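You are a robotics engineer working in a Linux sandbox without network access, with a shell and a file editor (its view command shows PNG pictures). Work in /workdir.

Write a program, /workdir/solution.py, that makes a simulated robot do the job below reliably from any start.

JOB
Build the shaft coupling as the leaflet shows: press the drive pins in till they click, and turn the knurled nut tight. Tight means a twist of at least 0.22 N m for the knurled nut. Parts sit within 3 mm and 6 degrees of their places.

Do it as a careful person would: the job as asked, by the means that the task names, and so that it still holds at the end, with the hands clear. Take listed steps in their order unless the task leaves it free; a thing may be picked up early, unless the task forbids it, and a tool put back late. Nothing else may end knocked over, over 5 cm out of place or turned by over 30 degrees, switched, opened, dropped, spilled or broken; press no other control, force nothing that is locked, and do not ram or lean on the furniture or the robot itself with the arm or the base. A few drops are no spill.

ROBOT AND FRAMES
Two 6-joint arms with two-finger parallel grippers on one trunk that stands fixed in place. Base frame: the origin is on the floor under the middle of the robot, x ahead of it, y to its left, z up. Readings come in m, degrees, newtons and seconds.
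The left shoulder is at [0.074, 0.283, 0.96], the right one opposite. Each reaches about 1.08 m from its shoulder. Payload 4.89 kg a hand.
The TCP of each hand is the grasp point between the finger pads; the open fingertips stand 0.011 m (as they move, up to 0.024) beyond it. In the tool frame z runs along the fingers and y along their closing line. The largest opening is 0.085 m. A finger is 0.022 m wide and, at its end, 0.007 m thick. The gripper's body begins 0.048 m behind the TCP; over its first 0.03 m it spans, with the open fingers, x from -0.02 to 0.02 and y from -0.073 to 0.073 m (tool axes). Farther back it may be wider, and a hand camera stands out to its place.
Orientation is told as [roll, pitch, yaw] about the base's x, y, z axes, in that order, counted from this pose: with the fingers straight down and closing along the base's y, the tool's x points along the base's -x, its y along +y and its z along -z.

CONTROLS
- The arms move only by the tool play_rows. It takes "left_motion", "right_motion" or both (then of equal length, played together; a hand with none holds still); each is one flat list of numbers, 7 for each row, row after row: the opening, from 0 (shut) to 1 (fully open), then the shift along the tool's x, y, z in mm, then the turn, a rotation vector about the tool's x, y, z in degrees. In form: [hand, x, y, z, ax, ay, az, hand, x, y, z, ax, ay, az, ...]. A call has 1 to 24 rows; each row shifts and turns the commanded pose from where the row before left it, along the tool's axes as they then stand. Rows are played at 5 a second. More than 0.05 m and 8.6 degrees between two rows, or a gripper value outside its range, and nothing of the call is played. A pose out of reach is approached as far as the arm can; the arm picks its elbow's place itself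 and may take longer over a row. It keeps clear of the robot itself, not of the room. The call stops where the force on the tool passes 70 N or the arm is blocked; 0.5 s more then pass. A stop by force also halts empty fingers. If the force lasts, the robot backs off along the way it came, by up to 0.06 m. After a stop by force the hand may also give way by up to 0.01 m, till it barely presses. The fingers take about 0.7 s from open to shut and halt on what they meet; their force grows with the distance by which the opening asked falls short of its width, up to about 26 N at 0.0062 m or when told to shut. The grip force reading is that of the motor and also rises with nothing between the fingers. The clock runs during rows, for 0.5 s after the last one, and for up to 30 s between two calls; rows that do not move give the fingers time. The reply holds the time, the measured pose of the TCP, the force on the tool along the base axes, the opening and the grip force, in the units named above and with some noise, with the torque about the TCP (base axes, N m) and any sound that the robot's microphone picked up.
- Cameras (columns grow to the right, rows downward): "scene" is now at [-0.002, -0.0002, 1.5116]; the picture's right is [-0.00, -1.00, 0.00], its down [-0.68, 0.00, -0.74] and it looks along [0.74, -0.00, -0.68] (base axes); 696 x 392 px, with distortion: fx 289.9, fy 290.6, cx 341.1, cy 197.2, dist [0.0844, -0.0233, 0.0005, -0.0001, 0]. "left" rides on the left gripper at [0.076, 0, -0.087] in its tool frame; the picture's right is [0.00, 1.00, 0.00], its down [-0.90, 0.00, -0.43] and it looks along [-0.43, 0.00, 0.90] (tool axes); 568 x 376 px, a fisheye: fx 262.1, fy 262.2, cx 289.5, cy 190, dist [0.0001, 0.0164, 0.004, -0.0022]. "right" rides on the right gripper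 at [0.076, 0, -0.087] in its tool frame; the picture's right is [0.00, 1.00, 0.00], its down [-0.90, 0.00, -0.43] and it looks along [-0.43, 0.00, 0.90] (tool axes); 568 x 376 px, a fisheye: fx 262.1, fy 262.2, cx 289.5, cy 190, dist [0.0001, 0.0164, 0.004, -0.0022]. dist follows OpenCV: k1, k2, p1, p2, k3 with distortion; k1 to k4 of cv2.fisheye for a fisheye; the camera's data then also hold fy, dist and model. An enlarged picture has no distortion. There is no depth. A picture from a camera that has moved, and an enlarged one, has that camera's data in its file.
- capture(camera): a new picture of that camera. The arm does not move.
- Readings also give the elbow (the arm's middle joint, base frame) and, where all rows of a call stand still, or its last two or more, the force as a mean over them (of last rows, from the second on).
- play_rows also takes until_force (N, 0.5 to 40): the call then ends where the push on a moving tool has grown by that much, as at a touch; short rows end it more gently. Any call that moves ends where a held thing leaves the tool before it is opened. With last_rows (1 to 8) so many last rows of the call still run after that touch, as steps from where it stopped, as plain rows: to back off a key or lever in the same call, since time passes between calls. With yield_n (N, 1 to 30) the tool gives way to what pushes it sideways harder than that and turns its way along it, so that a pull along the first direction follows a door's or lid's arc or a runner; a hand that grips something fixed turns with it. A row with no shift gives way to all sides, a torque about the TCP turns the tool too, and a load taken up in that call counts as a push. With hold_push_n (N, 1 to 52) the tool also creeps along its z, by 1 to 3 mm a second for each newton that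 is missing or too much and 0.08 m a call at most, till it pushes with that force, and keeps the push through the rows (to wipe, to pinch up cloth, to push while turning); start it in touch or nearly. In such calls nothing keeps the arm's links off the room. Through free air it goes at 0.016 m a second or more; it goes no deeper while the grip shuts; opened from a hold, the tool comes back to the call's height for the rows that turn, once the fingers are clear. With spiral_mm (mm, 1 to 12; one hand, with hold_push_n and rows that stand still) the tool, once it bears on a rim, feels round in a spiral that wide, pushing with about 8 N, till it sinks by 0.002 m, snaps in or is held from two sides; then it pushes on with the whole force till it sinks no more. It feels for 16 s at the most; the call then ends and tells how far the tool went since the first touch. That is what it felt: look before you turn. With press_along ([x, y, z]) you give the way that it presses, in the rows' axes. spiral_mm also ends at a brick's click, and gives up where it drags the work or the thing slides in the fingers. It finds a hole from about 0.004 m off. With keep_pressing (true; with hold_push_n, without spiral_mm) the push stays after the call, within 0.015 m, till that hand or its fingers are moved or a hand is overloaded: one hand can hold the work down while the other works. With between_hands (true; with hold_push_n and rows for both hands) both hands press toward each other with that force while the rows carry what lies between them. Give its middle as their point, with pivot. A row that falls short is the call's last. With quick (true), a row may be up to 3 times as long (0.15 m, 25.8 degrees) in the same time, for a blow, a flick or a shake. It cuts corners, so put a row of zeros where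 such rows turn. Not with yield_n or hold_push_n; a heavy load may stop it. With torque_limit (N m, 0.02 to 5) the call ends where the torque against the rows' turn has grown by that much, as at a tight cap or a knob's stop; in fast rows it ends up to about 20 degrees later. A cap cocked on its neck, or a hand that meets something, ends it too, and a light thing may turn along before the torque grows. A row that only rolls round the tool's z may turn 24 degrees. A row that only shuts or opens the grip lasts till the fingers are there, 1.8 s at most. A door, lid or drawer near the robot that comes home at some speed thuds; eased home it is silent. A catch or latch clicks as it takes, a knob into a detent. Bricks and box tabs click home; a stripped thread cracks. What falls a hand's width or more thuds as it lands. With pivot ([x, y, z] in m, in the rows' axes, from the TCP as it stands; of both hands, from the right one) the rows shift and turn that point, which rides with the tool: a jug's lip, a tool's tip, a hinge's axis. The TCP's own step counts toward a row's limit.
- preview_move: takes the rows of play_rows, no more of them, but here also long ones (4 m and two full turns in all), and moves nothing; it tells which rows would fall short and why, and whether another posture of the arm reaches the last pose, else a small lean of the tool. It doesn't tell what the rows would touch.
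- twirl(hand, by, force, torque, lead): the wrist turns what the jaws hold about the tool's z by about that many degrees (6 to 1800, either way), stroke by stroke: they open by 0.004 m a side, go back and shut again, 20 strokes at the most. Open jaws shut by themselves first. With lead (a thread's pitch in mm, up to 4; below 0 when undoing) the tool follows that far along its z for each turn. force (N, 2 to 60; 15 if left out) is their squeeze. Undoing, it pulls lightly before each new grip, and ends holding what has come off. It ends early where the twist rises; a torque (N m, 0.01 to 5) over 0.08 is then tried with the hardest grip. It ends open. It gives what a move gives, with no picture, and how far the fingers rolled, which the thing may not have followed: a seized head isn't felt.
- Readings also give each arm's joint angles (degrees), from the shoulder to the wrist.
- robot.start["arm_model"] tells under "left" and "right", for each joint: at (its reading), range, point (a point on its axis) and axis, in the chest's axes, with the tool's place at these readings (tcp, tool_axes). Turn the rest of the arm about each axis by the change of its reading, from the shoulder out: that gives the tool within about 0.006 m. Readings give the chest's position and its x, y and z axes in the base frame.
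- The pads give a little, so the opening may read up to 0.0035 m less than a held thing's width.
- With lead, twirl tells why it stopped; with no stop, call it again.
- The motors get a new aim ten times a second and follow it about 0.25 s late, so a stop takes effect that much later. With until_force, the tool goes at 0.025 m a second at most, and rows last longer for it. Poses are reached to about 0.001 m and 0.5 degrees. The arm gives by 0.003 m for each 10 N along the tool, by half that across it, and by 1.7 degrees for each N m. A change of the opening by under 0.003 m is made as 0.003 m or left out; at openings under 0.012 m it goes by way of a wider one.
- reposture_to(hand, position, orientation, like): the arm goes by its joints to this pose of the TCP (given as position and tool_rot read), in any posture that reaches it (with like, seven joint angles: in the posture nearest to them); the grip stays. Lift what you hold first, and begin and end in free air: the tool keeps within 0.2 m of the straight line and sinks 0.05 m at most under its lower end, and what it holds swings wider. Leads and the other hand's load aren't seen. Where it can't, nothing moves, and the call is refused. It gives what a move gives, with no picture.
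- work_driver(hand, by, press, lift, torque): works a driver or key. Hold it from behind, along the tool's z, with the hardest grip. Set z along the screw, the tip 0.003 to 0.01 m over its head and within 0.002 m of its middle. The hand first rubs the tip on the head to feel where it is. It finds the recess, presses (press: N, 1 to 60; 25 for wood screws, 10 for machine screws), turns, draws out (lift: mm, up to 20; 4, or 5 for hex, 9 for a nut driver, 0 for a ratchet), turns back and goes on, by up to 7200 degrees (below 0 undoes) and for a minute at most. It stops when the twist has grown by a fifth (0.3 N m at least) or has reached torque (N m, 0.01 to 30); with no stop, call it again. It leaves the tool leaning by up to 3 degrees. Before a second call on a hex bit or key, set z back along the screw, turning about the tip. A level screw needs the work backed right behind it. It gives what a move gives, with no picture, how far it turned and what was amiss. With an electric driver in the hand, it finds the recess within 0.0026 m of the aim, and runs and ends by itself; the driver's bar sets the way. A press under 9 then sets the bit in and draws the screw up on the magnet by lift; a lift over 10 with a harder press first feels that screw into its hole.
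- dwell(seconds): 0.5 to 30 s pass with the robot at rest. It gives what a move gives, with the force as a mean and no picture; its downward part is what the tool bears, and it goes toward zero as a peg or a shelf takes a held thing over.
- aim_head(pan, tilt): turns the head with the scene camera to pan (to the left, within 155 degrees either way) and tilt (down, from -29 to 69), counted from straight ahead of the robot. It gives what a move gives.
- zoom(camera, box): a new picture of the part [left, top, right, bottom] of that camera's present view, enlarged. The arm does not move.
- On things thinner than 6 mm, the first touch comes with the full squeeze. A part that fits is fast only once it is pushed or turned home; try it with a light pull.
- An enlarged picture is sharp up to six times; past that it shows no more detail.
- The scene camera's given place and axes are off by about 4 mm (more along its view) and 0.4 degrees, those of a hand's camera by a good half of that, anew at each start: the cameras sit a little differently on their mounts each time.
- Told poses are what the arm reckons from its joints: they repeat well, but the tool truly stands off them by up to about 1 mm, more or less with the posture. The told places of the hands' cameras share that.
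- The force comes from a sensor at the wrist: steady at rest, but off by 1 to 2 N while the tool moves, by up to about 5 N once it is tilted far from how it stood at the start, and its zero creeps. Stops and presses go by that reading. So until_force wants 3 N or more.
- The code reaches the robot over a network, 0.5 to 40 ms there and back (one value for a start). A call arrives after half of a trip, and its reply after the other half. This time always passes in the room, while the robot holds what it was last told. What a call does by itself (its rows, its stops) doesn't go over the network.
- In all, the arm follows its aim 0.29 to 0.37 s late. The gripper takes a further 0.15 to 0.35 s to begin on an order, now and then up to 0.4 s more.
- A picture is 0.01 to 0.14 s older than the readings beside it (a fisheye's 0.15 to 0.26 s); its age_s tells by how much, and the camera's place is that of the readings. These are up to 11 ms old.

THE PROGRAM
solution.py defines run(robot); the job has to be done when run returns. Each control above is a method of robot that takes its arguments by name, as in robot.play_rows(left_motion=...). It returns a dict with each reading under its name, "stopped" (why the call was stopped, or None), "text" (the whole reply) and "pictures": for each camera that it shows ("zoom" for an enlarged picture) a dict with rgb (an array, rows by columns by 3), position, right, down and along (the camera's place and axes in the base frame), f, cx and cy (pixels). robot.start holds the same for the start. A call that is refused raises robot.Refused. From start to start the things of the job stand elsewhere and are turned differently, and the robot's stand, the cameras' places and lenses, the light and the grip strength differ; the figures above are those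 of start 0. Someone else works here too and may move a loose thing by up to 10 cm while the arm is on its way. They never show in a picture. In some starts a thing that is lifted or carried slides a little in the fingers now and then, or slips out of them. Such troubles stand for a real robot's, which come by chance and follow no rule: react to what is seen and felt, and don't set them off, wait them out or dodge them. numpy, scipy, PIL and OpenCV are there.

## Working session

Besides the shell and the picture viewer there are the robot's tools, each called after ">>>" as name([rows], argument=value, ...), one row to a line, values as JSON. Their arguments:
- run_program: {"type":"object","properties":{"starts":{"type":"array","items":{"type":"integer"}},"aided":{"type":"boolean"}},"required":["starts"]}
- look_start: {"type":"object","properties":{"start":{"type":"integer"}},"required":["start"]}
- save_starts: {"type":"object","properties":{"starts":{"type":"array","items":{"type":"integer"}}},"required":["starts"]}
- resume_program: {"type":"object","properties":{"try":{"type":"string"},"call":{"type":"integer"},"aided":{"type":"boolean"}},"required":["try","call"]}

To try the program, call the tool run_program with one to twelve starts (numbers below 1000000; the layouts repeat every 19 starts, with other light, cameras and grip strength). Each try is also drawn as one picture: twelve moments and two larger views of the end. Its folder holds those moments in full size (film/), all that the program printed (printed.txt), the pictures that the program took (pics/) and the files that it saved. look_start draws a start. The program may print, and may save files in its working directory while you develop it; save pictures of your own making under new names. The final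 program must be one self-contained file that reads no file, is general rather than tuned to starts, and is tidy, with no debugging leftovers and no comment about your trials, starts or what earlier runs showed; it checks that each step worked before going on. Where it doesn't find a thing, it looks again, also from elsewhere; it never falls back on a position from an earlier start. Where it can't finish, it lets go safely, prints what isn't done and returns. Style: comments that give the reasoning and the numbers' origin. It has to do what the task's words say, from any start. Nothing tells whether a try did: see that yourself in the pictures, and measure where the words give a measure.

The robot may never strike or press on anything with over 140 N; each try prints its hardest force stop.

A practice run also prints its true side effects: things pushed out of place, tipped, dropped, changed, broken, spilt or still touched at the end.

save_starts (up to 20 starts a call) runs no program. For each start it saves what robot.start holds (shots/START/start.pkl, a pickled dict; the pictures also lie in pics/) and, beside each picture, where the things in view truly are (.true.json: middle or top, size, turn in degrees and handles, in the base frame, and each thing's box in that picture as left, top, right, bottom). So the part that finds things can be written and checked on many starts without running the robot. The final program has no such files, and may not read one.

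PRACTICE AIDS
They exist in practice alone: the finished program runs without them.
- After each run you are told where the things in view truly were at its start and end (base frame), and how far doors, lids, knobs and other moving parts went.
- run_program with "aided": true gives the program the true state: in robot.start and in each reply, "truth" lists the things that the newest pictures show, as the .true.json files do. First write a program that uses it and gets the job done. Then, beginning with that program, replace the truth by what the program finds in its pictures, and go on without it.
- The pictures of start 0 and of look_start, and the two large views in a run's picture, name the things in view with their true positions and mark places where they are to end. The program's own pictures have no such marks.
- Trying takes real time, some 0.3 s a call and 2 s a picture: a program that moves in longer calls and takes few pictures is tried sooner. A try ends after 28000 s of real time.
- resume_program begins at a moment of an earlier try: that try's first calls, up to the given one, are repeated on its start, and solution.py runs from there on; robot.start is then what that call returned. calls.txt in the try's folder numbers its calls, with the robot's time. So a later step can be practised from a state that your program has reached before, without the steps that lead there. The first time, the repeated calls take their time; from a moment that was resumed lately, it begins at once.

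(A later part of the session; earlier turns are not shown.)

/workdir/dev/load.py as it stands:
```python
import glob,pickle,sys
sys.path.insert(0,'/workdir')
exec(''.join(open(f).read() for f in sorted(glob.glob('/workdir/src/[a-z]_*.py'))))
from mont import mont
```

```bash
cd /workdir; cat src/b_vision.py src/d_robot.py; cat dev/debug.py dev/x_drop.py dev/summary.py
```

```text
# ---------------------------------------------------------------- pictures


def sample(image, pixels):
    """Bilinear look-up of an image at pixels (..., 2)."""
    flat = np.ascontiguousarray(pixels.reshape(-1, pixels.shape[-2], 2), np.float32)
    return cv2.remap(image, flat, None, cv2.INTER_LINEAR).reshape(pixels.shape[:-1] + image.shape[2:])


def stitch(overview, tiles, f):
    """Lays enlarged pictures of a camera at rest into its overview, at focal length f. Each was
    exposed by itself, so each is brought to the overview's brightness."""
    centre = np.array([overview["cx"], overview["cy"]]) * f / overview["f"]
    size = tuple(int(n * f / overview["f"]) for n in overview["rgb"].shape[1::-1])

    def spread(picture):
        scale = f / picture["f"]
        M = np.c_[scale * np.eye(2), centre - scale * np.array([picture["cx"], picture["cy"]])]
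        return cv2.warpAffine(np.float32(picture["rgb"]), M, size, borderValue=(np.nan,) * 3)

    rgb = whole = np.nan_to_num(spread(overview))
    for tile in map(spread, tiles):
        gain = np.nanmedian(((whole + 1) / (tile + 1))[::5, ::5], axis=(0, 1))
        rgb = np.where(np.isnan(tile), rgb, tile * gain)
    return dict(overview, rgb=rgb, f=f, cx=centre[0], cy=centre[1])


def shrunk(picture, f):
    """The picture at focal length f, if it is larger than that."""
    scale = min(f / picture["f"], 1.0)
    rgb = cv2.resize(np.float32(picture["rgb"]), None, fx=scale, fy=scale, interpolation=cv2.INTER_AREA)
    cx, cy = ((picture[key] + 0.5) * scale - 0.5 for key in ("cx", "cy"))
    return dict(picture, rgb=rgb, f=picture["f"] * scale, cx=cx, cy=cy)


def gradient_tensor(image):
    """(xx, xy, yy) of the gradient over all channels, and the level of the grain: most of a picture
    is plain, so its median gradient is grain."""
    gx, gy = cv2.Sobel(image, -1, 1, 0) / 8, cv2.Sobel(image, -1, 0, 1) / 8
    xx, xy, yy = (gx * gx).sum(2), (gx * gy).sum(2), (gy * gy).sum(2)
    return np.dstack([xx, xy, yy]), 4 * float(np.median(xx + yy)) + 1.5


def morph(mask, operation, pixels):
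    size = 2 * int(round(pixels / 2)) + 1
    return cv2.morphologyEx(mask.astype(np.uint8), operation, np.ones((size, size), np.uint8)) > 0


def largest_patch(mask):
    """The pixels (column, row) of the largest connected patch of a mask."""
    count, labels, stats, _ = cv2.connectedComponentsWithStats(mask.astype(np.uint8))
    if count < 2:
        return np.zeros((0, 2), int)
    return np.argwhere(labels == 1 + stats[1:, cv2.CC_STAT_AREA].argmax())[:, ::-1]


def hull(points):
    return cv2.convexHull(np.ascontiguousarray(points[:, :2], np.float32))[:, 0]


class View:
    """An enlarged (hence undistorted) picture, with its camera and its edge maps."""

    def __init__(self, picture, mount=np.eye(4), hiders=()):
        self.rgb = np.asarray(picture["rgb"], np.float32)
        self.f, self.centre = picture["f"], np.array([picture["cx"], picture["cy"]])
        axes = np.array([picture["right"], picture["down"], picture["along"]]).T
        self.told = pose(picture["position"], Rotation.from_matrix(axes).as_matrix())
        self.set_mount(mount)
        self.hiders = list(hiders)
        self.hue = None  # masks by name, once a survey has judged the colours
        smooth = cv2.GaussianBlur(self.rgb, (0, 0), 1.0)
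        self.tensor, self.grain = gradient_tensor(smooth)
        # For finding things, a wider blur is taken off, which drops the soft shadows, and hue is
        # stressed: polished steel differs from the bench in hue more surely than in brightness.
        steps = (smooth - 0.6 * cv2.GaussianBlur(self.rgb, (0, 0), 4.0)) @ np.float32(3.5 * np.eye(3) - 2.5 / 3)
        tensor, grain = gradient_tensor(steps)
        xx, xy, yy = np.moveaxis(tensor, -1, 0)
        # Edges well above the grain count alike: (cos, sin) of twice their normal's angle.
        self.lines = np.dstack([xx - yy, 2 * xy]) / (xx + yy + grain + 10)[..., None]
        self.soft_lines = cv2.GaussianBlur(self.lines, (0, 0), 1.0)

    def set_mount(self, mount):
        """mount: the camera's true pose within its told one."""
        self.T = self.told @ mount
        self.eye = self.T[:3, 3]

    def project(self, points):
        local = (points - self.eye) @ self.T[:3, :3]
        return local[..., :2] / np.maximum(local[..., 2:], 1e-3) * self.f + self.centre

    def on_plane(self, pixels, height):
        way = (np.asarray(pixels, float) - self.centre) / self.f @ self.T[:3, :2].T + self.T[:3, 2]
        return self.eye + way * (height - self.eye[2]) / np.minimum(way[..., 2:], -1e-3)

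    def pixel_size(self, point):
        return float((point - self.eye) @ self.T[:3, 2]) / self.f

    def shows(self, points, hiders=(), border=4):
        pixels = self.project(points)
        seen = ((pixels > border) & (pixels < np.array(self.rgb.shape[1::-1]) - 1 - border)).all(1)
        for thing in [*self.hiders, *hiders]:
            seen[seen] = ~thing.hides(points[seen], self.eye)
        return seen

    def cover(self, things, grow=0.0):
        """The mask of what the things, grown by so much, cover in the picture."""
        mask = np.zeros(self.rgb.shape[:2], np.uint8)
        for thing in things:
            for points in thing.hulls(grow):
                # What reaches behind the camera is cut off 1 cm before it.
                depth = (points - self.eye) @ self.T[:3, 2] - 0.01
                front = depth > 0
                share = depth[front, None] / (depth[front, None] - depth[~front])
                cuts = points[front, None] + (points[~front] - points[front, None]) * share[..., None]
                if front.any():
                    pixels = self.project(np.vstack([points[front], cuts.reshape(-1, 3)]))
                    cv2.fillConvexPoly(mask, np.int32(hull(pixels).round()), 1)
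        return mask > 0

    def outline(self, parts, hiders=(), stride=1):
        """The visible edge points of the parts, the edges' normals in the picture, and weights:
        a contour always shows, a crease only where its faces are lit differently."""
        edges = []
        for part in parts:
            points, tangents, contour = part.shape.edges(apply(inverse(part.T), self.eye))
            edges.append((apply(part.T, points), tangents @ part.T[:3, :3].T, np.where(contour, 1, 0.2)))
        points, tangents, weights = (np.concatenate(e)[::stride] for e in zip(*edges))
        seen = self.shows(points, [*hiders, *parts])
        points, tangents = points[seen], tangents[seen]
        along = unit(self.project(points + 0.01 * MM * tangents) - self.project(points))
        return points, np.c_[-along[:, 1], along[:, 0]], weights[seen]

    def without(self, parts):
        """The view with the edges of these parts wiped off its maps."""
        points, normals, _ = self.outline(parts)
        view, keep = copy.copy(self), np.ones(self.rgb.shape[:2], np.uint8)
        for point, (x, y) in zip(points, normals):
            ends = self.project(point) + np.array([[-y, x], [y, -x]]) * 2 * MM / self.pixel_size(point)
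            cv2.line(keep, *(tuple(int(round(v)) for v in end) for end in ends), 0, 3)
        view.lines, view.soft_lines = self.lines * keep[..., None], self.soft_lines * keep[..., None]
        return view

    @staticmethod
    def agreement(pixels, normals, weights, lines):
        """Mean agreement, -1 to 1, of the picture's edges with the expected ones."""
        doubled = np.c_[normals[:, 0] ** 2 - normals[:, 1] ** 2, 2 * normals[:, 0] * normals[:, 1]]
        return (sample(lines, pixels) * np.float32(doubled * weights[:, None])).sum((-2, -1)) / weights.sum()

    def score(self, parts, hiders=()):
        points, normals, weights = self.outline(parts, hiders)
        return float(self.agreement(self.project(points), normals, weights, self.lines)) if len(points) > 20 else 0.0

    def search(self, parts, span, hiders=(), ways=(X, Y), tint=None):
        """(score, shift): the shift along two ways, within span, that best lays the parts' edges on
        the picture's, and, given a map of their hue (0 to 1), the parts on that hue."""
        points, normals, weights = self.outline(parts, hiders, 1 + sum(len(p.shape.points) for p in parts) // 400)
        if len(points) < 15:
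            return -1.0, np.zeros(3)
        pixels, grids = self.project(points), []
        rates = [(self.project(points + way * MM) - pixels) / MM for way in ways]
        for rate in rates:
            n = int(span * np.linalg.norm(rate, axis=1).mean() / 2) + 1  # steps of two pixels
            grids.append(np.linspace(-span, span, 2 * min(n, 45) + 1))
        shifts = np.stack(np.meshgrid(*grids), -1).reshape(-1, 2)
        moved = np.float32(pixels) + np.tensordot(np.float32(shifts), np.float32(rates), 1)
        scores = self.agreement(moved, normals, weights, self.soft_lines)
        if tint is not None:
            scores += 0.5 * sample(tint, 0.7 * moved + 0.3 * moved.mean(1, keepdims=True)).mean(1)
        return float(scores.max()), shifts[scores.argmax()] @ np.array(ways)

    def match(self, points, normals, reach):
        """For each edge point the nearest strong edge along its normal: (found, pixels)."""
        steps = np.arange(-reach, reach + 0.1, 0.5)
        pixels = self.project(points)
        xx, xy, yy = np.moveaxis(sample(self.tensor, pixels[:, None] + normals[:, None] * steps[:, None]), -1, 0)
        nx, ny = normals[:, :1], normals[:, 1:]
        power = xx * nx * nx + 2 * xy * nx * ny + yy * ny * ny
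        strength = np.sqrt(np.maximum(power, 0))
        a, b, c = strength[:, :-2], strength[:, 1:-1], strength[:, 2:]
        peak = (b > a) & (b >= c) & (power > np.maximum(self.grain, 0.7 * (xx + yy)))[:, 1:-1]
        k = np.argmax(peak * np.sqrt(b) * np.exp(-(steps[1:-1] / reach) ** 2), 1)
        a, b, c, found = (v[np.arange(len(k)), k] for v in (a, b, c, peak))
        offset = steps[k + 1] + 0.25 * (a - c) / np.minimum(a - 2 * b + c, -1e-6)
        return found, pixels + normals * offset[:, None]

    def refine(self, parts, slack, hiders=(), frame=np.eye(3), about=None):
        """The rigid motion that fits the parts' edges to the picture. slack: how far the parts may
        be off along (mm) and about (degrees) the frame's axes; 0 locks that freedom."""
        slack, total = np.asarray(slack, float), np.eye(4)
        free = np.flatnonzero(slack)
        about = parts[0].middle if about is None else about

        def motion(x):
            full = np.zeros(6)
            full[free] = x
            return shifted(turned(np.eye(4), rot(frame @ full[3:]), about), frame @ full[:3] * MM)

        x = np.zeros(len(free))
        for reach in (4, 3, 2, 2):
            points, normals, _ = self.outline([part.moved(total) for part in parts], hiders)
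            if len(points) < 20:
                break
            found, pixels = self.match(points, normals, reach)
            rest, pixels, normals = apply(inverse(total), points[found]), pixels[found], normals[found]
            x = robust_fit(lambda v: ((self.project(apply(motion(v), rest)) - pixels) * normals).sum(1),
                           x, slack[free], reach / 4)
            total = motion(x)
        return total


def robust_fit(errors, x, slack, spread):
    """Gauss-Newton with Cauchy weights on errors(x), in pixels; slack holds x near 0. Neighbouring
    edge points err together, so they are weighed as if good to 2 pixels each."""
    for _ in range(6):
        e = errors(x)
        J = np.transpose([(errors(x + 0.01 * d) - e) / 0.01 for d in np.eye(len(x))])
        weight = 0.25 / (1 + (e / spread) ** 2)
        x = x - np.linalg.solve(J.T @ (J * weight[:, None]) + np.diag(slack ** -2.0),
                                J.T @ (weight * e) + x / slack ** 2)
    return x


# ---------------------------------------------------------------- the robot

# A hand's camera in its tool frame, from the manual: columns are right, down and along.
HAND_CAMERA = pose([0.076, 0, -0.087], np.array([[0, -0.9026, -0.4305], [1, 0, 0], [0, -0.4305, 0.9026]]))


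def picture_box(camera, T, points):
    """The box round the points in a camera's own, distorted picture; T is the camera's pose."""
    local = (points - T[:3, 3]) @ T[:3, :3]
    off = np.arctan2(np.hypot(local[:, 0], local[:, 1]), local[:, 2])
    k = camera["dist"]
    if camera["model"] == "fisheye":
        r = off * (1 + sum(k[i] * off ** (2 * i + 2) for i in range(4)))
    else:
        r = np.tan(np.minimum(off, 1.0))
        r = r * (1 + k[0] * r ** 2 + k[1] * r ** 4)
    pixels = unit(local[:, :2]) * r[:, None] * camera["f"] + [camera["cx"], camera["cy"]]
    size = np.array(camera["rgb"].shape[1::-1])
    low = np.clip(pixels.min(0) - 1, 0, size - 24)
    high = np.clip(pixels.max(0) + 1, low + 24, size)
    return [int(v) for v in (*low, *high)]


def tilt_and_spin(R):
    """A tool orientation as (rotation vector that tilts it off the plumb, yaw before that)."""
    tilt = swing(-Z, R[:, 2])
    return rotvec(tilt), azimuth(-(tilt.T @ R)[:, 0])


def tool_axes(tilt, spin):
    return rot(tilt) @ rot(Z * spin) @ FINGERS_DOWN


class Arm:
    """One arm: its readings, its rows and its camera."""

    def __init__(self, cell, hand):
        self.cell, self.hand = cell, hand
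        self.kinematics = Kinematics(cell.robot.start, hand)
        self.lens = cell.robot.start["pictures"][hand]
        self.mount = np.eye(4)
        self.asked = self.opening  # the opening last ordered
        self.held, self.width = None, 0.0  # the part in the fingers, in the tool frame, and its width there
        self.parked = False

    @property
    def T(self):
        turn = Rotation.from_euler("xyz", self.cell.reading[self.hand + "_tool_rot"], degrees=True)
        return pose(self.cell.reading[self.hand + "_position"], turn.as_matrix() @ FINGERS_DOWN)

    @property
    def opening(self):
        return self.cell.reading[self.hand + "_gripper_width"]

    @property
    def joints(self):
        return self.cell.reading[self.hand + "_joint angles"]

    @property
    def force(self):
        return np.array(self.cell.reading[self.hand + "_force"])

    def play(self, rows, **options):
        """Plays rows of (shift, turn), 24 to a call; returns why it stopped, if it did."""
        grip = float(np.clip(self.asked / FULL_OPENING, 0, 1))
        for k in range(0, len(rows), 24):
            flat = [float(v) for row in rows[k:k + 24] for v in (grip, *row)]
            stopped = self.cell.call("play_rows", **{self.hand + "_motion": flat}, **options)["stopped"]
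            if stopped:
                return stopped
        return None

    def move(self, *goals, step=0.04, rest=2, **options):
        """Goes straight from pose to pose, then rests so that readings and pictures are settled."""
        T, rows = self.T, []
        for goal in goals:
            turn, shift, R = rotvec(T[:3, :3].T @ goal[:3, :3]), goal[:3, 3] - T[:3, 3], T[:3, :3]
            n = int(np.ceil(max(np.linalg.norm(shift) / step, np.linalg.norm(turn) / 8.0) - 1e-6))
            for _ in range(n):
                rows.append((*(shift @ R / n / MM), *(turn / n)))
                R = R @ rot(turn / n)
            T = goal
        return self.play(rows + [np.zeros(6)] * rest, **options)

    def settle(self, goal, within):
        """The joints stick a little, so a pose is corrected once or twice by what it reads."""
        for _ in range(2):
            miss = inverse(self.T) @ goal
            if np.linalg.norm(miss[:3, 3]) < within and np.linalg.norm(rotvec(miss[:3, :3])) < 0.6:
                break
            self.move(goal, step=0.01, rest=1)

    def grip(self, opening):
        """Orders the opening and waits until the fingers stand still. The order is not repeated
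        while they move: a small change is made as 3 mm, so they would overshoot."""
        self.asked, ordered = opening, False
        for _ in range(4):
            before = self.opening
            if abs(before - opening) < 0.6 * MM:
                break
            if not ordered:
                ordered = not self.play([np.zeros(6)])
                continue
            self.cell.call("dwell", seconds=0.5)
            if abs(self.opening - before) < 0.7 * MM:
                break

    def grip_force(self):
        """The mean of three readings: one alone scatters by a third of a newton."""
        return np.mean([self.cell.call("dwell", seconds=0.5)[self.hand + "_gripper_force"] for _ in range(3)])

    def look(self, points):
        """An enlarged picture from the hand's camera that takes in the points."""
        T = self.T
        box = picture_box(self.lens, T @ HAND_CAMERA, points)
        picture = self.cell.call("zoom", camera=self.hand, box=box)["pictures"]["zoom"]
        boxes = [Box(T @ box.T, box.half + 0.6 * MM) for box in hand_boxes(self.opening)]
        # The parts' profiles are good to about 0.2 mm; finer pixels would only make the fits brittle.
        f = np.linalg.norm(points.mean(0) - picture["position"]) / (0.2 * MM)
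        view = View(shrunk(picture, f), self.mount, boxes[:12])
        view.picture = picture  # DEV
        view.tool = T  # DEV
        return view

    def way(self, start, goal):
        """Poses from start to goal. The tool spins the way round that its last joint allows."""
        ends = []
        for T in (start, goal):
            tilt, spin = tilt_and_spin(T[:3, :3])
            solved = self.kinematics.solve(T, margin=0)
            q = solved[0] if solved else self.joints
            roughly = self.kinematics.side * (q[-1] - q[0])
            ends.append(np.r_[T[:3, 3], tilt, roughly + wrap(spin - roughly)])
        change = ends[1] - ends[0]
        n = int(max(np.linalg.norm(change[:3]) / 0.025, np.linalg.norm(change[3:]) / 7.0)) + 1
        return [pose(v[:3], tool_axes(v[3:6], v[6])) for v in np.linspace(*ends, n + 1)[1:]]


import os, time, pickle
np.set_printoptions(suppress=True, linewidth=200)
_dev = {'n': 0, 'calls': 0, 'clock': 0}
def dbg(*a):
    with open('log.txt', 'a') as f: print('[%d %.0fs]' % (_dev['calls'], _dev['clock']), *a, file=f)
def dev_call(job, control, args, reply):
    if not _dev['calls']: pickle.dump(job.robot.start, open('start.pkl', 'wb'))
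    if 'spiral_mm' in args or control == 'twirl': open('texts.txt', 'a').write('[%d] %s\n\n' % (_dev['calls'] + 1, reply['text']))
    _dev['calls'] += 1; _dev['clock'] = reply.get('clock', _dev['clock'])
    h = [l for l in reply['text'].splitlines() if l.startswith('heard')]
    if [l for l in h if l != 'heard: snap' or 'hold_push_n' not in args] or (reply.get('stopped') and 'as much as was asked' not in reply['stopped'] and 'it sank' not in reply['stopped'] and control != 'twirl') or 'short' in reply['text']:
        dbg('   *', control, (reply.get('stopped') or '')[:110], h, [l[-60:] for l in reply['text'].splitlines() if 'short' in l])
    if control == 'zoom': _dev['pic'] = reply['pictures']['zoom']
def dev_truth(job, part):
    ts = [t for t in job.reading.get('truth') or [] if t['name'] == part.kind]
    if not ts: return ''
    t = min(ts, key=lambda t: gap(t['centre'], part.middle)); return 'err', ((part.middle - t['centre']) / MM).round(1)
def dev_view(job, v, name, arm=None):
    b = job.bench; im = np.uint8(np.clip(v.rgb[..., ::-1], 0, 255)).copy()
    held = [arm.held.moved(arm.T)] if arm and arm.held else []
    for p in b.coupling() + b.loose + held:
        if not v.shows(p.skin()).any(): continue
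        pts = v.outline([p], [t for t in b.things(but=[p, b.mat]) + held if t is not p and gap(t.middle, p.middle) < .15])[0]
        for u in v.project(pts): cv2.circle(im, tuple(int(k) for k in u.round()), 0, (255, 0, 255) if p in held else (0, 255, 255), -1)
    for t in [b.mat, b.rack, b.leaflet] + b.strange:
        cv2.polylines(im, [np.int32(hull(np.clip(v.project(t.hulls()[0]), -1e4, 1e4)))], True, (0, 0, 255) if t in b.strange else (255, 255, 0))
    cv2.putText(im, '%d %s' % (_dev['calls'], name), (5, 18), 0, .6, (255, 255, 255), 2)
    cv2.imwrite('v%04d_%s.jpg' % (_dev['calls'], name), im)
    if name in ('scene', 'around', 'find'): dbg(name, [sum(p.kind == k for p in b.loose) for k in NEEDED], [(p.kind, p.middle.round(3), p.axis.round(2)) for p in b.loose if p.perched or abs(p.axis[2]) < .9], 'strange', [s.middle.round(2) for s in b.strange])
    state = dict(base=b.base.T, fitted=[(p.kind, p.T) for p in b.fitted], loose=[(p.kind, p.T) for p in b.loose], seats=[(p.kind, p.T) for p in b.free_seats], height=b.height, mat_colour=b.mat_colour, perched=[p.perched for p in b.loose], truth=job.reading.get('truth'),
                 boxes={k: (getattr(b, k).T, getattr(b, k).half) for k in ('mat', 'rack', 'leaflet', 'top')}, mounts=[a.mount for a in job.arms], shift=job.scene_shift,
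                 reading={k: x for k, x in job.reading.items() if k not in ('pictures', 'truth')}, held=[(p.kind, p.T) for p in held], T=v.T, told=v.told, f=v.f, centre=v.centre,
                 hiders=[(h.T, h.half) for h in v.hiders if isinstance(h, Box)], png=cv2.imencode('.png', np.uint8(np.clip(v.rgb, 0, 255)))[1], parked=[a.parked for a in job.arms])
    pickle.dump(state, open('s%04d_%s.pkl' % (_dev['calls'], name), 'wb'))

_put = Job.put
def put(self, arm, places):
    if 'rng' not in _dev: _dev['rng'] = np.random.default_rng(int(abs(self.robot.start['pictures']['scene']['position'][2]) * 1e7) + 1); _dev['drops'] = {}
    rng, kind = _dev['rng'], arm.held.kind
    if places[0] in self.bench.free_seats and _dev['drops'].get(kind, 0) < (2 if NEEDED[kind] > 1 else 1) and rng.random() < (0.2 if NEEDED[kind] > 1 else 0.4):
        _, place, T, short = self.planner.best_place(arm, arm.held, arm.width, places)
        poses = place and self.planner.route(arm, shifted(T, self.planner.approach(place) * Z))
        if poses and len(poses) > 2:
            _dev['drops'][kind] = _dev['drops'].get(kind, 0) + 1
            k = max(1, len(poses) - rng.integers(0, 3)) if rng.random() < 0.5 else rng.integers(1, len(poses))
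            self.carry(arm, lambda: arm.move(*poses[:k], rest=0))
            dbg('INJECT', kind, (arm.held.moved(arm.T).middle - self.bench.base.foot).round(3))
            arm.asked = arm.width + 0.008
            arm.move(*poses[k:k + 2], rest=3)
            raise Lost
    return _put(self, arm, places)
Job.put = put

_advance = Job.advance
def advance(self, kind):
    if kind == 'knurled nut' and 'flip' not in _dev:
        _dev['flip'] = _dev['rng'].random() < 0.3
        for p in self.bench.loose:
            if _dev['flip'] and p.kind == kind:
                dbg('INJECT FLIP'); p.T = self.bench.resting(kind, 180, 0, p.middle).T; _dev['drops'][kind] = 1
    return _advance(self, kind)
Job.advance = advance
import sys,glob,re,os
# usage: summary.py RUNNUMBER [full]: anomalies of each try
for d in sorted(glob.glob('/workdir/runs/%03d_*'%int(sys.argv[1])),key=lambda d:int(d.split('start')[-1])):
    L=open(d+'/log.txt').read().splitlines() if os.path.exists(d+'/log.txt') else []
    n=int(d.split('start')[-1]); print('#####',os.path.basename(d),'layout',n%19,L[-1].split(']')[0] if L else '',open(d+'/printed.txt').read().strip()[-300:].replace('\n',' | '))
    last=''
    for l in L:
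        w=(l.split('] ',1)+['lowered'])[1]; odd=False
        if w.startswith('=='): last=l; odd='SPOT' in w or abs(int(re.search(r'tilt (-?\d+)',w)[1]))>30
        elif w.startswith('coupling'): odd=float(w.split()[1])<.45
        elif w.startswith('held ') and 'not' not in w:
            v=[abs(float(x)) for x in re.findall(r'-?\d+\.\d*',w)]; odd=v[0]<.45 or max(v[1:])>2
        elif w.startswith('sight'): odd=float(w.split()[2])<.45 or 'known' not in w
        elif w.startswith('seen'): odd=max([abs(float(x)) for x in re.findall(r'-?\d+\.\d*',w.split('err')[-1])])>4 and 'err' in w
        elif w.startswith('inspect'):
            v=[abs(float(x)) for x in re.findall(r'-?\d+\.\d*',w)]; odd=v[0]<.45 or max(v[1:])>1.3
        elif w.startswith('pressed'): odd='snap' not in w or 'True' in w
        elif w.startswith('twirl'): odd='None' not in w and 'torque asked' not in w
        elif w.startswith(('lowered','gripped','calibrated','touch','force')): odd=False
        elif w.startswith('scene'): odd='[6, 6, 1, 1, 1, 1, 1] [] strange []' not in w
        else: odd=True
        if 'stopped in row 1 ' in w or w.startswith(('around','scene')) and '[] strange' in w or w.startswith('inspect') and float(w.split()[1])<.35: odd=False
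        if odd:
            if last and last!=l: print('  ',last[:60])
            last=''; print('    ',re.sub(r'array|  +',' ',l).replace('the commanded pose is now the measured one','')[:150])
```

```bash
cd /workdir; cat dev/ed.py; cat dev/state.py; cat dev/t_plan.py; for r in 020 021 022 023; do cat runs/${r}_*/log.txt 2>/dev/null | grep '] coupling' | awk '{print $4}' | sort -n | awk '{a[NR]=$1} END {print NR, a[1], a[2], a[3], a[int(NR*.01)+1], a[int(NR*.05)+1], a[int(NR*.5)]}'; done; grep -H '] coupling 0.[012]' runs/02[0-3]_*/log.txt | cut -c1-140 | head -40
```

```text
def edit(p, pairs):
    s=open(p).read()
    for a,b in pairs:
        assert s.count(a)==1,(p,a,s.count(a))
        s=s.replace(a,b)
    open(p,'w').write(s)
def between(p, a, b, new):
    s=open(p).read(); i=s.index(a); j=s.index(b,i) if b else len(s)
    open(p,'w').write(s[:i]+new+s[j:])
exec(open('/workdir/dev/load.py').read()); exec(open('/workdir/dev/debug.py').read())
class R: pass
def restore(path, f=1e9):
    S=pickle.load(open(path,'rb'))
    r=R(); r.start=dict(pickle.load(open('/workdir/shots/0/start.pkl','rb'))); r.start.update(S['reading'])
    job=Job(r); b=job.bench=Bench.__new__(Bench)
    b.height=S['height']; b.base=Part('base',S['base']); b.strange=[]; b.not_there=[]; b.mat_colour=S.get('mat_colour',np.array([.15,.13,-.8]))
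    b.fitted=[Part(*p) for p in S['fitted']]; b.loose=[Part(*p) for p in S['loose']]; b.free_seats=[Part(*p) for p in S['seats']]
    for k,(T,h) in S['boxes'].items(): setattr(b,k,Box(T,h))
    for a,m,p in zip(job.arms,S['mounts'],S['parked']): a.mount=m; a.parked=p
    job.scene_shift=S['shift']; job.planner=Planner(b,job.arms)
    T=S['told']
    v=View(shrunk(dict(rgb=cv2.imdecode(S['png'],1),f=S['f'],cx=S['centre'][0],cy=S['centre'][1],position=T[:3,3],right=T[:3,0],down=T[:3,1],along=T[:3,2]),f),inverse(T)@S['T'],[Box(*h) for h in S['hiders']])
    job.S=S
    for p,k in zip(b.loose,S.get('perched',[])): p.perched=k
    job.held=[Part(*p) for p in S['held']]
    return job,v
def setT(job,arm,T,opening=None):
    job.reading[arm.hand+'_position']=T[:3,3]; job.reading[arm.hand+'_tool_rot']=Rotation.from_matrix(T[:3,:3]@FINGERS_DOWN.T).as_euler('xyz',degrees=True)
    job.reading[arm.hand+'_joint angles']=arm.kinematics.solve(T,0)[0]
    if opening is not None: job.reading[arm.hand+'_gripper_width']=opening
exec(open('dev/load.py').read()); exec(open('dev/debug.py').read())
import json
class R: pass
def setup(n):
    D=pickle.load(open(f'runs/009_start{n}/survey.pkl','rb'))
    r=R(); r.start=D['start']; job=Job(r); v=View(stitch(D['tiles'][0],D['tiles'][1:],1300)); b=job.bench=Bench(v); b.survey(v)
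    job.planner=Planner(b,job.arms)
    for a in job.arms: a.parked=True
    return job
def simulate(job):
    b,P=job.bench,job.planner; out=[]; worst=0
    def setT(arm,T):
        job.reading[arm.hand+'_position']=T[:3,3]; job.reading[arm.hand+'_tool_rot']=Rotation.from_matrix(T[:3,:3]@FINGERS_DOWN.T).as_euler('xyz',degrees=True)
        job.reading[arm.hand+'_joint angles']=arm.kinematics.solve(T)[0]
    def go(arm,T):
        if P.route(arm,T) is None: out.append('NOROUTE')
        setT(arm,T)
    parks=[pose([0.42, 0.56 * a.kinematics.side, 1.0], FINGERS_DOWN) for a in job.arms]
    for a,T in zip(job.arms,parks): setT(a,T)
    for kind in NEEDED:
        k=0
        while b.seats(kind):
            t0=time.time(); p=P.choose(kind); worst=max(worst,time.time()-t0); k+=1
            if p is None or k>12: out.append('FAIL '+kind); return out,worst
            arm=p.arm
            for a,T in zip(job.arms,parks):
                if a is not arm and not a.parked: go(a,T); a.parked=True
            arm.parked=False; job.reading[arm.hand+'_gripper_width']=.085
            go(arm,P.hover(arm,p.T,b.things(but=[p.part]))); b.loose.remove(p.part); arm.held=p.part.moved(inverse(p.T)); job.reading[arm.hand+'_gripper_width']=STEPS[kind].width
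            c,place,T,short=P.best_place(arm,arm.held,p.width,p.places)
            go(arm,shifted(T,P.approach(place)*Z)); arm.held=None; setT(arm,P.hover(arm,T,b.things()+[place])); job.reading[arm.hand+'_gripper_width']=.085
            seat=place in b.free_seats
            if seat: b.free_seats.remove(place); b.fitted.append(place)
            else: b.loose.append(place)
            out.append('%s%s%d%s%s(%.1f)'%(kind.split()[-1][:3] if kind!='collared bush' else 'col',arm.hand[0].upper(),p.tilt,'' if seat else '>SPOT','+%d'%(short*1e3) if short else '',p.cost))
    return out,worst
if __name__=='__main__':
  for n in [int(a) for a in sys.argv[1:]] or (1,3,5,6,10,12,13,15,17,18):
    out,w=simulate(setup(n)); print(n,'%.0fs'%w,' '.join(out),flush=True)
458 0.50 0.51 0.52 0.52 0.60 0.74
12 0.65 0.69 0.70 0.65 0.65 0.71
538 0.50 0.52 0.53 0.54 0.61 0.73
333 0.55 0.59 0.59 0.60 0.65 0.75
```

```bash
cd /workdir; awk '/^#####/{p=($0 ~ /start(216|217|218|221|224)/)} p' tmp/s23.txt | cut -c1-140 | head -230
```

```text
##### 023_start216 layout 7 [555 1117s The coupling is built, and its nut has been turned to 0.33 N m.
   [130 237s] == drive pin right tilt 0 cost 1.1 [0.744 0.091 0
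     [142 268s] held not seen 0.25
     [144 269s] NOT IN
     [147 272s] held not seen 0.25
     [149 274s] NOT IN
     [152 276s] held 0.30 [ 0. -0.1 6.2] [ -0. -13.5 0. ]
     [154 279s] held 0.31 [-4.2 0.3 9.2] [-0.2 13.8 -0.1]
     [156 281s] held 0.34 [-4.2 -0.1 2.8] [ 0. -8. -0.]
     [156 281s] PUT ASIDE
     [158 285s] held 0.31 [-0.1 0.1 0.2] [0.2 1.2 0. ]
   [317 529s] == rubber bush right tilt 0 cost 1.7 [0.648 0.062
     [336 566s] INJECT rubber bush [-0.056 0.053 0.139]
     [337 568s] * play_rows ['heard: thud'] []
     [337 568s] LOST at [ 0.762 -0.027 0.92 ]
     [342 576s] == rubber bush right tilt -50 cost 8.7 [0.727 0.001 0.756] 
     [353 601s] held 0.75 [-0.5 -0.4 2. ] [-0.1 -7.4 -0.1]
   [419 713s] == thick washer right tilt 0 cost 1.3 [ 0.642 -0.
     [427 731s] INJECT thick washer [-0.053 -0.163 0.07 ]
     [428 733s] * play_rows ['heard: thud'] []
     [428 733s] LOST at [ 0.742 -0.166 0.861]
   [433 741s] == thick washer right tilt 0 cost 1.3 [ 0.73  -0.
     [449 767s] INJECT FLIP
     [449 767s] == knurled nut right tilt 125 cost 11.1 [ 0.713 -0.346 0.749] SPOT [ 0.708 -0.319 0.757]
     [465 796s] == knurled nut right tilt 30 cost 3.8 [ 0.7 -0.32 0.757] SPOT [ 0.67 -0.32 0.741]
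   [482 825s] == knurled nut right tilt 0 cost 0.7 [ 0.67  -0.3
     [492 841s] held 0.64 [0.7 0.1 3.4] [-0.2 0.3 -0. ]
     [497 848s] NOT IN
     [498 850s] PUT ASIDE
     [504 866s] == knurled nut right tilt 125 cost 11.1 [ 0.775 -0.23 0.749] SPOT [ 0.753 -0.228 0.757]
     [519 892s] == knurled nut right tilt 30 cost 3.8 [ 0.745 -0.23 0.757] SPOT [ 0.715 -0.23 0.741]
     [529 910s] held 0.79 [ 0.8 -0.1 -2.4] [-0. -0. 0.]
##### 023_start217 layout 8 [658 1362s The coupling is built, and its nut has been turned to 0.33 N m.
   [133 228s] == drive pin left tilt 0 cost 0.3 [0.623 0.063 0.
     [141 243s] INJECT drive pin [0.038 0.023 0.061]
     [142 244s] LOST at [0.819 0.122 0.817]
     [147 252s] around [1, 6, 1, 1, 1, 1, 1] [('drive pin',  ([0.864, 0.165, 0.751]),  ([-0.6 , -0.8 , -0.09]))] strange [ ([0.78, 0.34, 0.7
     [147 252s] == drive pin left tilt -70 cost 8.7 [0.864 0.165 0.751] 
     [150 261s] no plan after sight
     [150 261s] == drive pin left tilt 80 cost 9.5 [0.863 0.167 0.751] SPOT [0.84 0.492 0.749]
     [158 278s] PUT ASIDE
     [164 295s] == drive pin left tilt -60 cost 7.0 [0.645 0.258 0.747] 
   [292 493s] == rubber bush left tilt 0 cost 1.0 [0.711 0.311 
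     [302 510s] INJECT rubber bush [-0.059 0.189 0.139]
     [303 511s] * play_rows ['heard: thud'] []
     [303 511s] LOST at [0.741 0.247 0.918]
   [369 603s] == spacer ring left tilt 0 cost 6.0 [0.638 0.003 
     [377 622s] INJECT spacer ring [ 0. -0. 0.095]
     [378 623s] LOST at [0.78 0.1 0.875]
     [396 647s] inspect 0.90 [ 0.4 0.1 -1.8]
     [396 647s] find [0, 0, 0, 1, 1, 1, 1] [] strange []
   [396 647s] == hub flange right tilt 0 cost 2.5 [ 0.845 -0.17
     [407 673s] INJECT hub flange [ 0.032 -0.138 0.146]
     [408 675s] LOST at [0.801 0.007 0.93 ]
   [423 691s] == hub flange left tilt 0 cost 2.6 [ 0.841 -0.015
     [426 701s] not there
   [427 701s] == hub flange left tilt 0 cost 1.4 [ 0.81  -0.017
     [429 709s] not there
     [443 728s] inspect 0.37 [ 0.6 -0. 0.7]
     [443 728s] find [0, 0, 0, 0, 1, 0, 1] [] strange [ ([ 0.82, -0.02, 0.75])]
     [445 760s] find [0, 0, 0, 1, 1, 0, 1] [('hub flange',  ([ 0.805, -0.01 , 0.785]),  ([ 0.08, -0.31, 0.95]))] strange []
   [465 827s] == collared bush right tilt 0 cost 2.5 [ 0.675 -0
     [473 845s] INJECT collared bush [-0.005 -0.024 0.104]
     [474 847s] * play_rows ['heard: thud'] []
     [474 847s] LOST at [0.78 0.1 0.902]
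     [479 855s] around [0, 0, 0, 0, 1, 0, 2] [('collared bush',  ([ 0.761, -0.007, 0.757]),  ([ 0.84, -0.5 , 0.2 ]))] strange [ ([0.77, 0.01
     [479 855s] == collared bush right tilt 60 cost 8.3 [ 0.761 -0.007 0.757] 
     [481 861s] sight known 0.38 [ 0.762 -0.007 0.757] [ 0.84 -0.5 0.2 ]
     [481 861s] sight resting 0.37 [ 0.763 -0.007 0.757] [ 0.84 -0.51 0.2 ]
     [481 861s] sight any 0.56 [ 0.761 -0.006 0.758] [ 0.85 -0.52 0.07]
     [481 861s] no plan after sight
     [481 861s] == collared bush right tilt 0 cost 8.6 [ 0.761 -0.006 0.758] SPOT [ 0.669 -0.092 0.753]
     [490 896s] held 0.43 [ 0.5 -0.5 -1. ] [-0.4 -0.4 0. ]
   [496 905s] == collared bush left tilt 30 cost 5.4 [ 0.655 -0
     [513 946s] pressed 10 True -29.4 [-3. 0. -0.1] 
     [530 966s] inspect 0.49 [-0.3 0.1 -4.2]
     [530 966s] find [0, 0, 0, 0, 0, 1, 2] [('thick washer',  ([0.774, 0.104, 0.826]),  ([-0.02, 0.26, 0.96]))] strange []
   [530 966s] == thick washer left tilt 0 cost 1.0 [0.774 0.104
     [532 976s] sight any 0.48 [0.786 0.099 0.84 ] [ 0. -0.73 0.69]
     [532 976s] seen [12. -5.2 14.4] ('err',  ([-37.6, 172.7, 96.4]))
     [532 976s] no plan after sight
     [532 976s] == thick washer left tilt -20 cost 9.5 [0.786 0.099 0.84 ] SPOT [0.704 0.279 0.757]
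     [534 991s] not there
   [535 991s] == thick washer left tilt 10 cost 2.1 [ 0.822 -0.
     [551 1022s] INJECT FLIP
     [551 1022s] == knurled nut left tilt 125 cost 11.4 [0.915 0.031 0.747] SPOT [0.708 0.278 0.756]
     [568 1053s] == knurled nut left tilt 30 cost 3.8 [0.7 0.28 0.756] SPOT [0.67 0.28 0.739]
   [585 1081s] == knurled nut left tilt 0 cost 0.7 [0.67  0.28 
     [597 1099s] NOT IN
     [598 1101s] PUT ASIDE
     [604 1116s] == knurled nut left tilt 125 cost 11.1 [ 0.656 -0.08 0.747] SPOT [ 0.661 -0.115 0.756]
     [621 1144s] == knurled nut left tilt 30 cost 4.3 [ 0.655 -0.11 0.756] SPOT [ 0.655 -0.08 0.739]
##### 023_start218 layout 9 [659 1367s The coupling is built, and its nut has been turned to 0.33 N m.
   [129 236s] == drive pin left tilt 0 cost 0.4 [0.888 0.121 0.
     [137 252s] INJECT drive pin [-0.038 -0.022 0.035]
     [138 254s] LOST at [ 0.742 -0.023 0.82 ]
     [156 278s] inspect 0.58 [-0.2 0.1 14.4]
     [156 278s] find [1, 6, 1, 1, 1, 1, 1] [('drive pin',  ([ 0.742, -0.023, 0.782]),  ([0.01, 0.01, 1. ]))] strange []
     [156 278s] TAMP
     [160 292s] * play_rows stopped in row 6 (right hand): the force on the tool changed by as much as was asked; the commanded pose now l [
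     [163 295s] inspect 0.61 [-0.3 0.2 2.2]
   [163 295s] == rubber bush left tilt 0 cost 1.3 [0.793 0.426 
     [199 354s] inspect 0.69 [-0.4 -0. 10.2]
     [199 354s] TAMP
   [289 490s] == rubber bush left tilt 0 cost 1.1 [0.691 0.131 
     [300 510s] INJECT rubber bush [-0.038 -0.022 0.053]
     [301 512s] LOST at [ 0.742 -0.023 0.831]
     [319 539s] inspect 0.69 [ 0.2 -0. 11.7]
     [319 539s] find [0, 2, 1, 1, 1, 1, 1] [('rubber bush',  ([ 0.742, -0.025, 0.799]),  ([-0.18, 0. , 0.98]))] strange []
     [319 539s] TAMP
     [326 566s] inspect 0.93 [-0.1 0.2 1.7]
   [326 566s] == rubber bush left tilt 0 cost 1.8 [0.788 0.13  
     [340 596s] INJECT rubber bush [ 0.038 -0.023 0.1 ]
     [341 597s] LOST at [ 0.817 -0.021 0.832]
     [359 622s] find [0, 1, 1, 1, 1, 1, 1] [('rubber bush',  ([ 0.807, -0.007, 0.774]),  ([-0.61, -0.73, -0.3 ]))] strange []
     [359 622s] == rubber bush right tilt 10 cost 10.8 [ 0.807 -0.007 0.774] SPOT [ 0.801 -0.303 0.75 ]
     [361 649s] sight any 0.68 [ 0.807 -0.007 0.775] [-0.69 -0.72 0.01]
     [366 674s] * play_rows stopped in row 5 (right hand): the held thing left the tool;  [] []
     [367 674s] held not seen 0.25
     [367 674s] LOST at [ 0.813 -0.016 0.845]
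     [385 699s] find [0, 1, 1, 1, 1, 1, 1] [('rubber bush',  ([ 0.804, -0.008, 0.771]),  ([-0.54, 0.84, 0.02]))] strange []
     [385 699s] == rubber bush right tilt 10 cost 9.5 [ 0.804 -0.008 0.771] SPOT [ 0.801 -0.303 0.75 ]
     [399 746s] == rubber bush right tilt -50 cost 5.8 [ 0.79 -0.305 0.75 ] 
   [433 804s] == hub flange right tilt 0 cost 1.4 [ 0.71  -0.42
     [442 826s] INJECT hub flange [-0.004 -0.023 0.145]
     [443 828s] LOST at [ 0.78 -0. 0.912]
     [462 854s] find [0, 0, 0, 0, 1, 1, 1] [] strange [ ([ 0.83, -0.05, 0.75]),  ([0.86, 0.01, 0.75])]
   [462 854s] == collared bush right tilt 0 cost 1.9 [0.638 0.0
     [470 871s] INJECT collared bush [0. 0. 0.11]
     [471 873s] LOST at [ 0.78 -0.002 0.903]
     [486 888s] scene [0, 0, 0, 0, 1, 1, 1] [('collared bush',  ([ 0.865, -0.003, 0.761]),  ([0.98, 0.01, 0.2 ]))] strange []
     [486 888s] == collared bush left tilt 95 cost 10.5 [ 0.865 -0.003 0.761] SPOT [ 0.672 -0.178 0.753]
     [489 898s] not there
     [503 918s] find [0, 0, 0, 0, 1, 1, 1] [('collared bush',  ([ 0.78 , -0.003, 0.823]),  ([ 0.01, -0.17, 0.98]))] strange []
   [520 969s] == thick washer right tilt 0 cost 1.3 [ 0.813 -0.
     [536 994s] INJECT FLIP
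     [536 994s] == knurled nut right tilt 125 cost 11.3 [ 0.71 -0.265 0.747] SPOT [ 0.693 -0.243 0.756]
     [553 1024s] == knurled nut right tilt 30 cost 3.8 [ 0.685 -0.245 0.756] SPOT [ 0.655 -0.245 0.739]
   [570 1052s] == knurled nut right tilt 0 cost 0.7 [ 0.655 -0.
     [580 1066s] * play_rows stopped in row 4 (right hand): the held thing left the tool;  [] []
     [580 1066s] LOST at [ 0.693 -0.173 0.835]
   [585 1074s] == knurled nut right tilt 0 cost 0.7 [ 0.675 -0.
     [599 1096s] NOT IN
     [600 1098s] PUT ASIDE
     [606 1114s] == knurled nut right tilt 125 cost 11.1 [ 0.761 -0.184 0.747] SPOT [ 0.768 -0.213 0.756]
     [622 1141s] == knurled nut right tilt 30 cost 3.8 [ 0.76 -0.215 0.756] SPOT [ 0.73 -0.215 0.739]
##### 023_start221 layout 12 [489 1029s The coupling is built, and its nut has been turned to 0.33 N m.
     [39 78s] scene [6, 6, 1, 1, 1, 1, 1] [('drive pin',  ([0.695, 0.094, 0.747]),  ([-1. , 0.04, -0.09]))] strange []
     [39 78s] == drive pin right tilt -50 cost 5.8 [0.695 0.094 0.747] 
     [53 107s] pressed 22 False -12.0 [-5.7 -1.6 19.6] 
     [57 112s] TAMP
     [61 120s] * play_rows ['heard: snap'] []
   [85 166s] == drive pin left tilt 0 cost 0.3 [0.819 0.499 0.7
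     [95 186s] held 0.56 [-1.8 0.7 2.7] [0.1 1.4 0. ]
     [97 190s] held 0.56 [-2.5 0. 0.6] [ 0.1 -5.6 -0. ]
     [99 195s] held 0.56 [ 3.9 -0.2 -2.7] [-0.1 4.4 -0. ]
     [101 199s] held 0.58 [-2. 0.2 2.9] [ 0.2 1.6 -0. ]
   [323 556s] == hub flange right tilt 20 cost 2.6 [ 0.887 -0.0
     [334 585s] INJECT hub flange [0.001 0. 0.109]
     [335 587s] LOST at [0.829 0.1 0.896]
     [354 614s] find [0, 0, 0, 0, 1, 1, 1] [] strange [ ([0.91, 0.1 , 0.75]),  ([0.88, 0.04, 0.75])]
   [354 614s] == collared bush right tilt 10 cost 3.9 [ 0.799 -
     [364 642s] INJECT collared bush [-0.003 -0.024 0.107]
     [365 643s] LOST at [0.83 0.101 0.904]
     [380 660s] == collared bush right tilt 110 cost 10.6 [ 0.826 -0.139 0.758] SPOT [ 0.715 -0.091 0.753]
   [418 733s] == thick washer right tilt 10 cost 3.3 [ 0.889 -0
     [428 756s] INJECT thick washer [ 0.054 -0.408 0.032]
     [429 758s] LOST at [ 0.879 -0.26 0.823]
     [450 793s] == knurled nut right tilt 30 cost 4.3 [ 1.063 -0.232 0.747] SPOT [ 0.7 -0.065 0.739]
##### 023_start224 layout 15 [466 1015s The coupling is built, and its nut has been turned to 0.33 N m.
     [39 77s] scene [6, 6, 1, 1, 1, 1, 1] [('drive pin',  ([ 0.808, -0.143, 0.747]),  ([-0.38, -0.92, -0.09]))] strange []
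     [39 77s] == drive pin right tilt -50 cost 5.6 [ 0.808 -0.143 0.747] 
   [79 152s] == drive pin left tilt 0 cost 0.4 [0.83  0.361 0.7
     [87 170s] INJECT drive pin [-0.04 -0.022 0.053]
     [88 171s] LOST at [ 0.792 -0.021 0.819]
     [106 196s] inspect 0.41 [ 0.2 0. 10.1]
     [106 196s] find [4, 6, 1, 1, 1, 1, 1] [('drive pin',  ([ 0.793, -0.022, 0.788]),  ([-0.07, -0.08, 0.99]))] strange []
     [106 196s] TAMP
     [113 214s] inspect 0.57 [ 0.4 -0.4 4.7]
     [126 230s] inspect 0.45 [ 0.3 -0. 2.6]
     [126 230s] find [4, 6, 1, 1, 1, 1, 1] [('drive pin',  ([ 0.791, -0.023, 0.783]),  ([ 0.01, -0.04, 1. ]))] strange []
     [198 360s] == rubber bush left tilt -40 cost 5.9 [1.082 0.212 0.751] 
     [215 389s] held 0.89 [-1. -0.3 2.3] [-0.1 0. -0.1]
   [365 655s] == collared bush right tilt 20 cost 3.9 [ 0.957 -
     [381 685s] inspect 0.83 [0.1 0.3 6.1]
     [391 693s] scene [1, 0, 0, 0, 0, 1, 1] [('drive pin',  ([ 0.904, -0.023, 0.751]),  ([-0.5 , -0.86, -0.09]))] strange []
     [394 702s] inspect 0.90 [0.3 0.2 5.3]
     [394 702s] find [1, 0, 0, 0, 1, 1, 1] [('drive pin',  ([ 0.904, -0.023, 0.751]),  ([-0.5 , -0.86, -0.09])), ('collared bush',  ([ 0.83 
   [411 752s] == thick washer right tilt 0 cost 2.2 [ 0.757 -0.
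     [421 776s] INJECT thick washer [-0.043 -0.237 0.061]
     [422 778s] LOST at [ 0.796 -0.19 0.849]
     [427 786s] around [0, 0, 0, 0, 0, 1, 2] [('knurled nut',  ([0.747, 0.047, 0.76 ]),  ([-1. , -0.01, 0. ]))] strange [ ([ 0.91, -0.09, 0.
     [443 812s] == knurled nut right tilt -40 cost 4.7 [0.747 0.047 0.76 ] SPOT [0.715 0.175 0.74 ]
     [445 817s] not there
```

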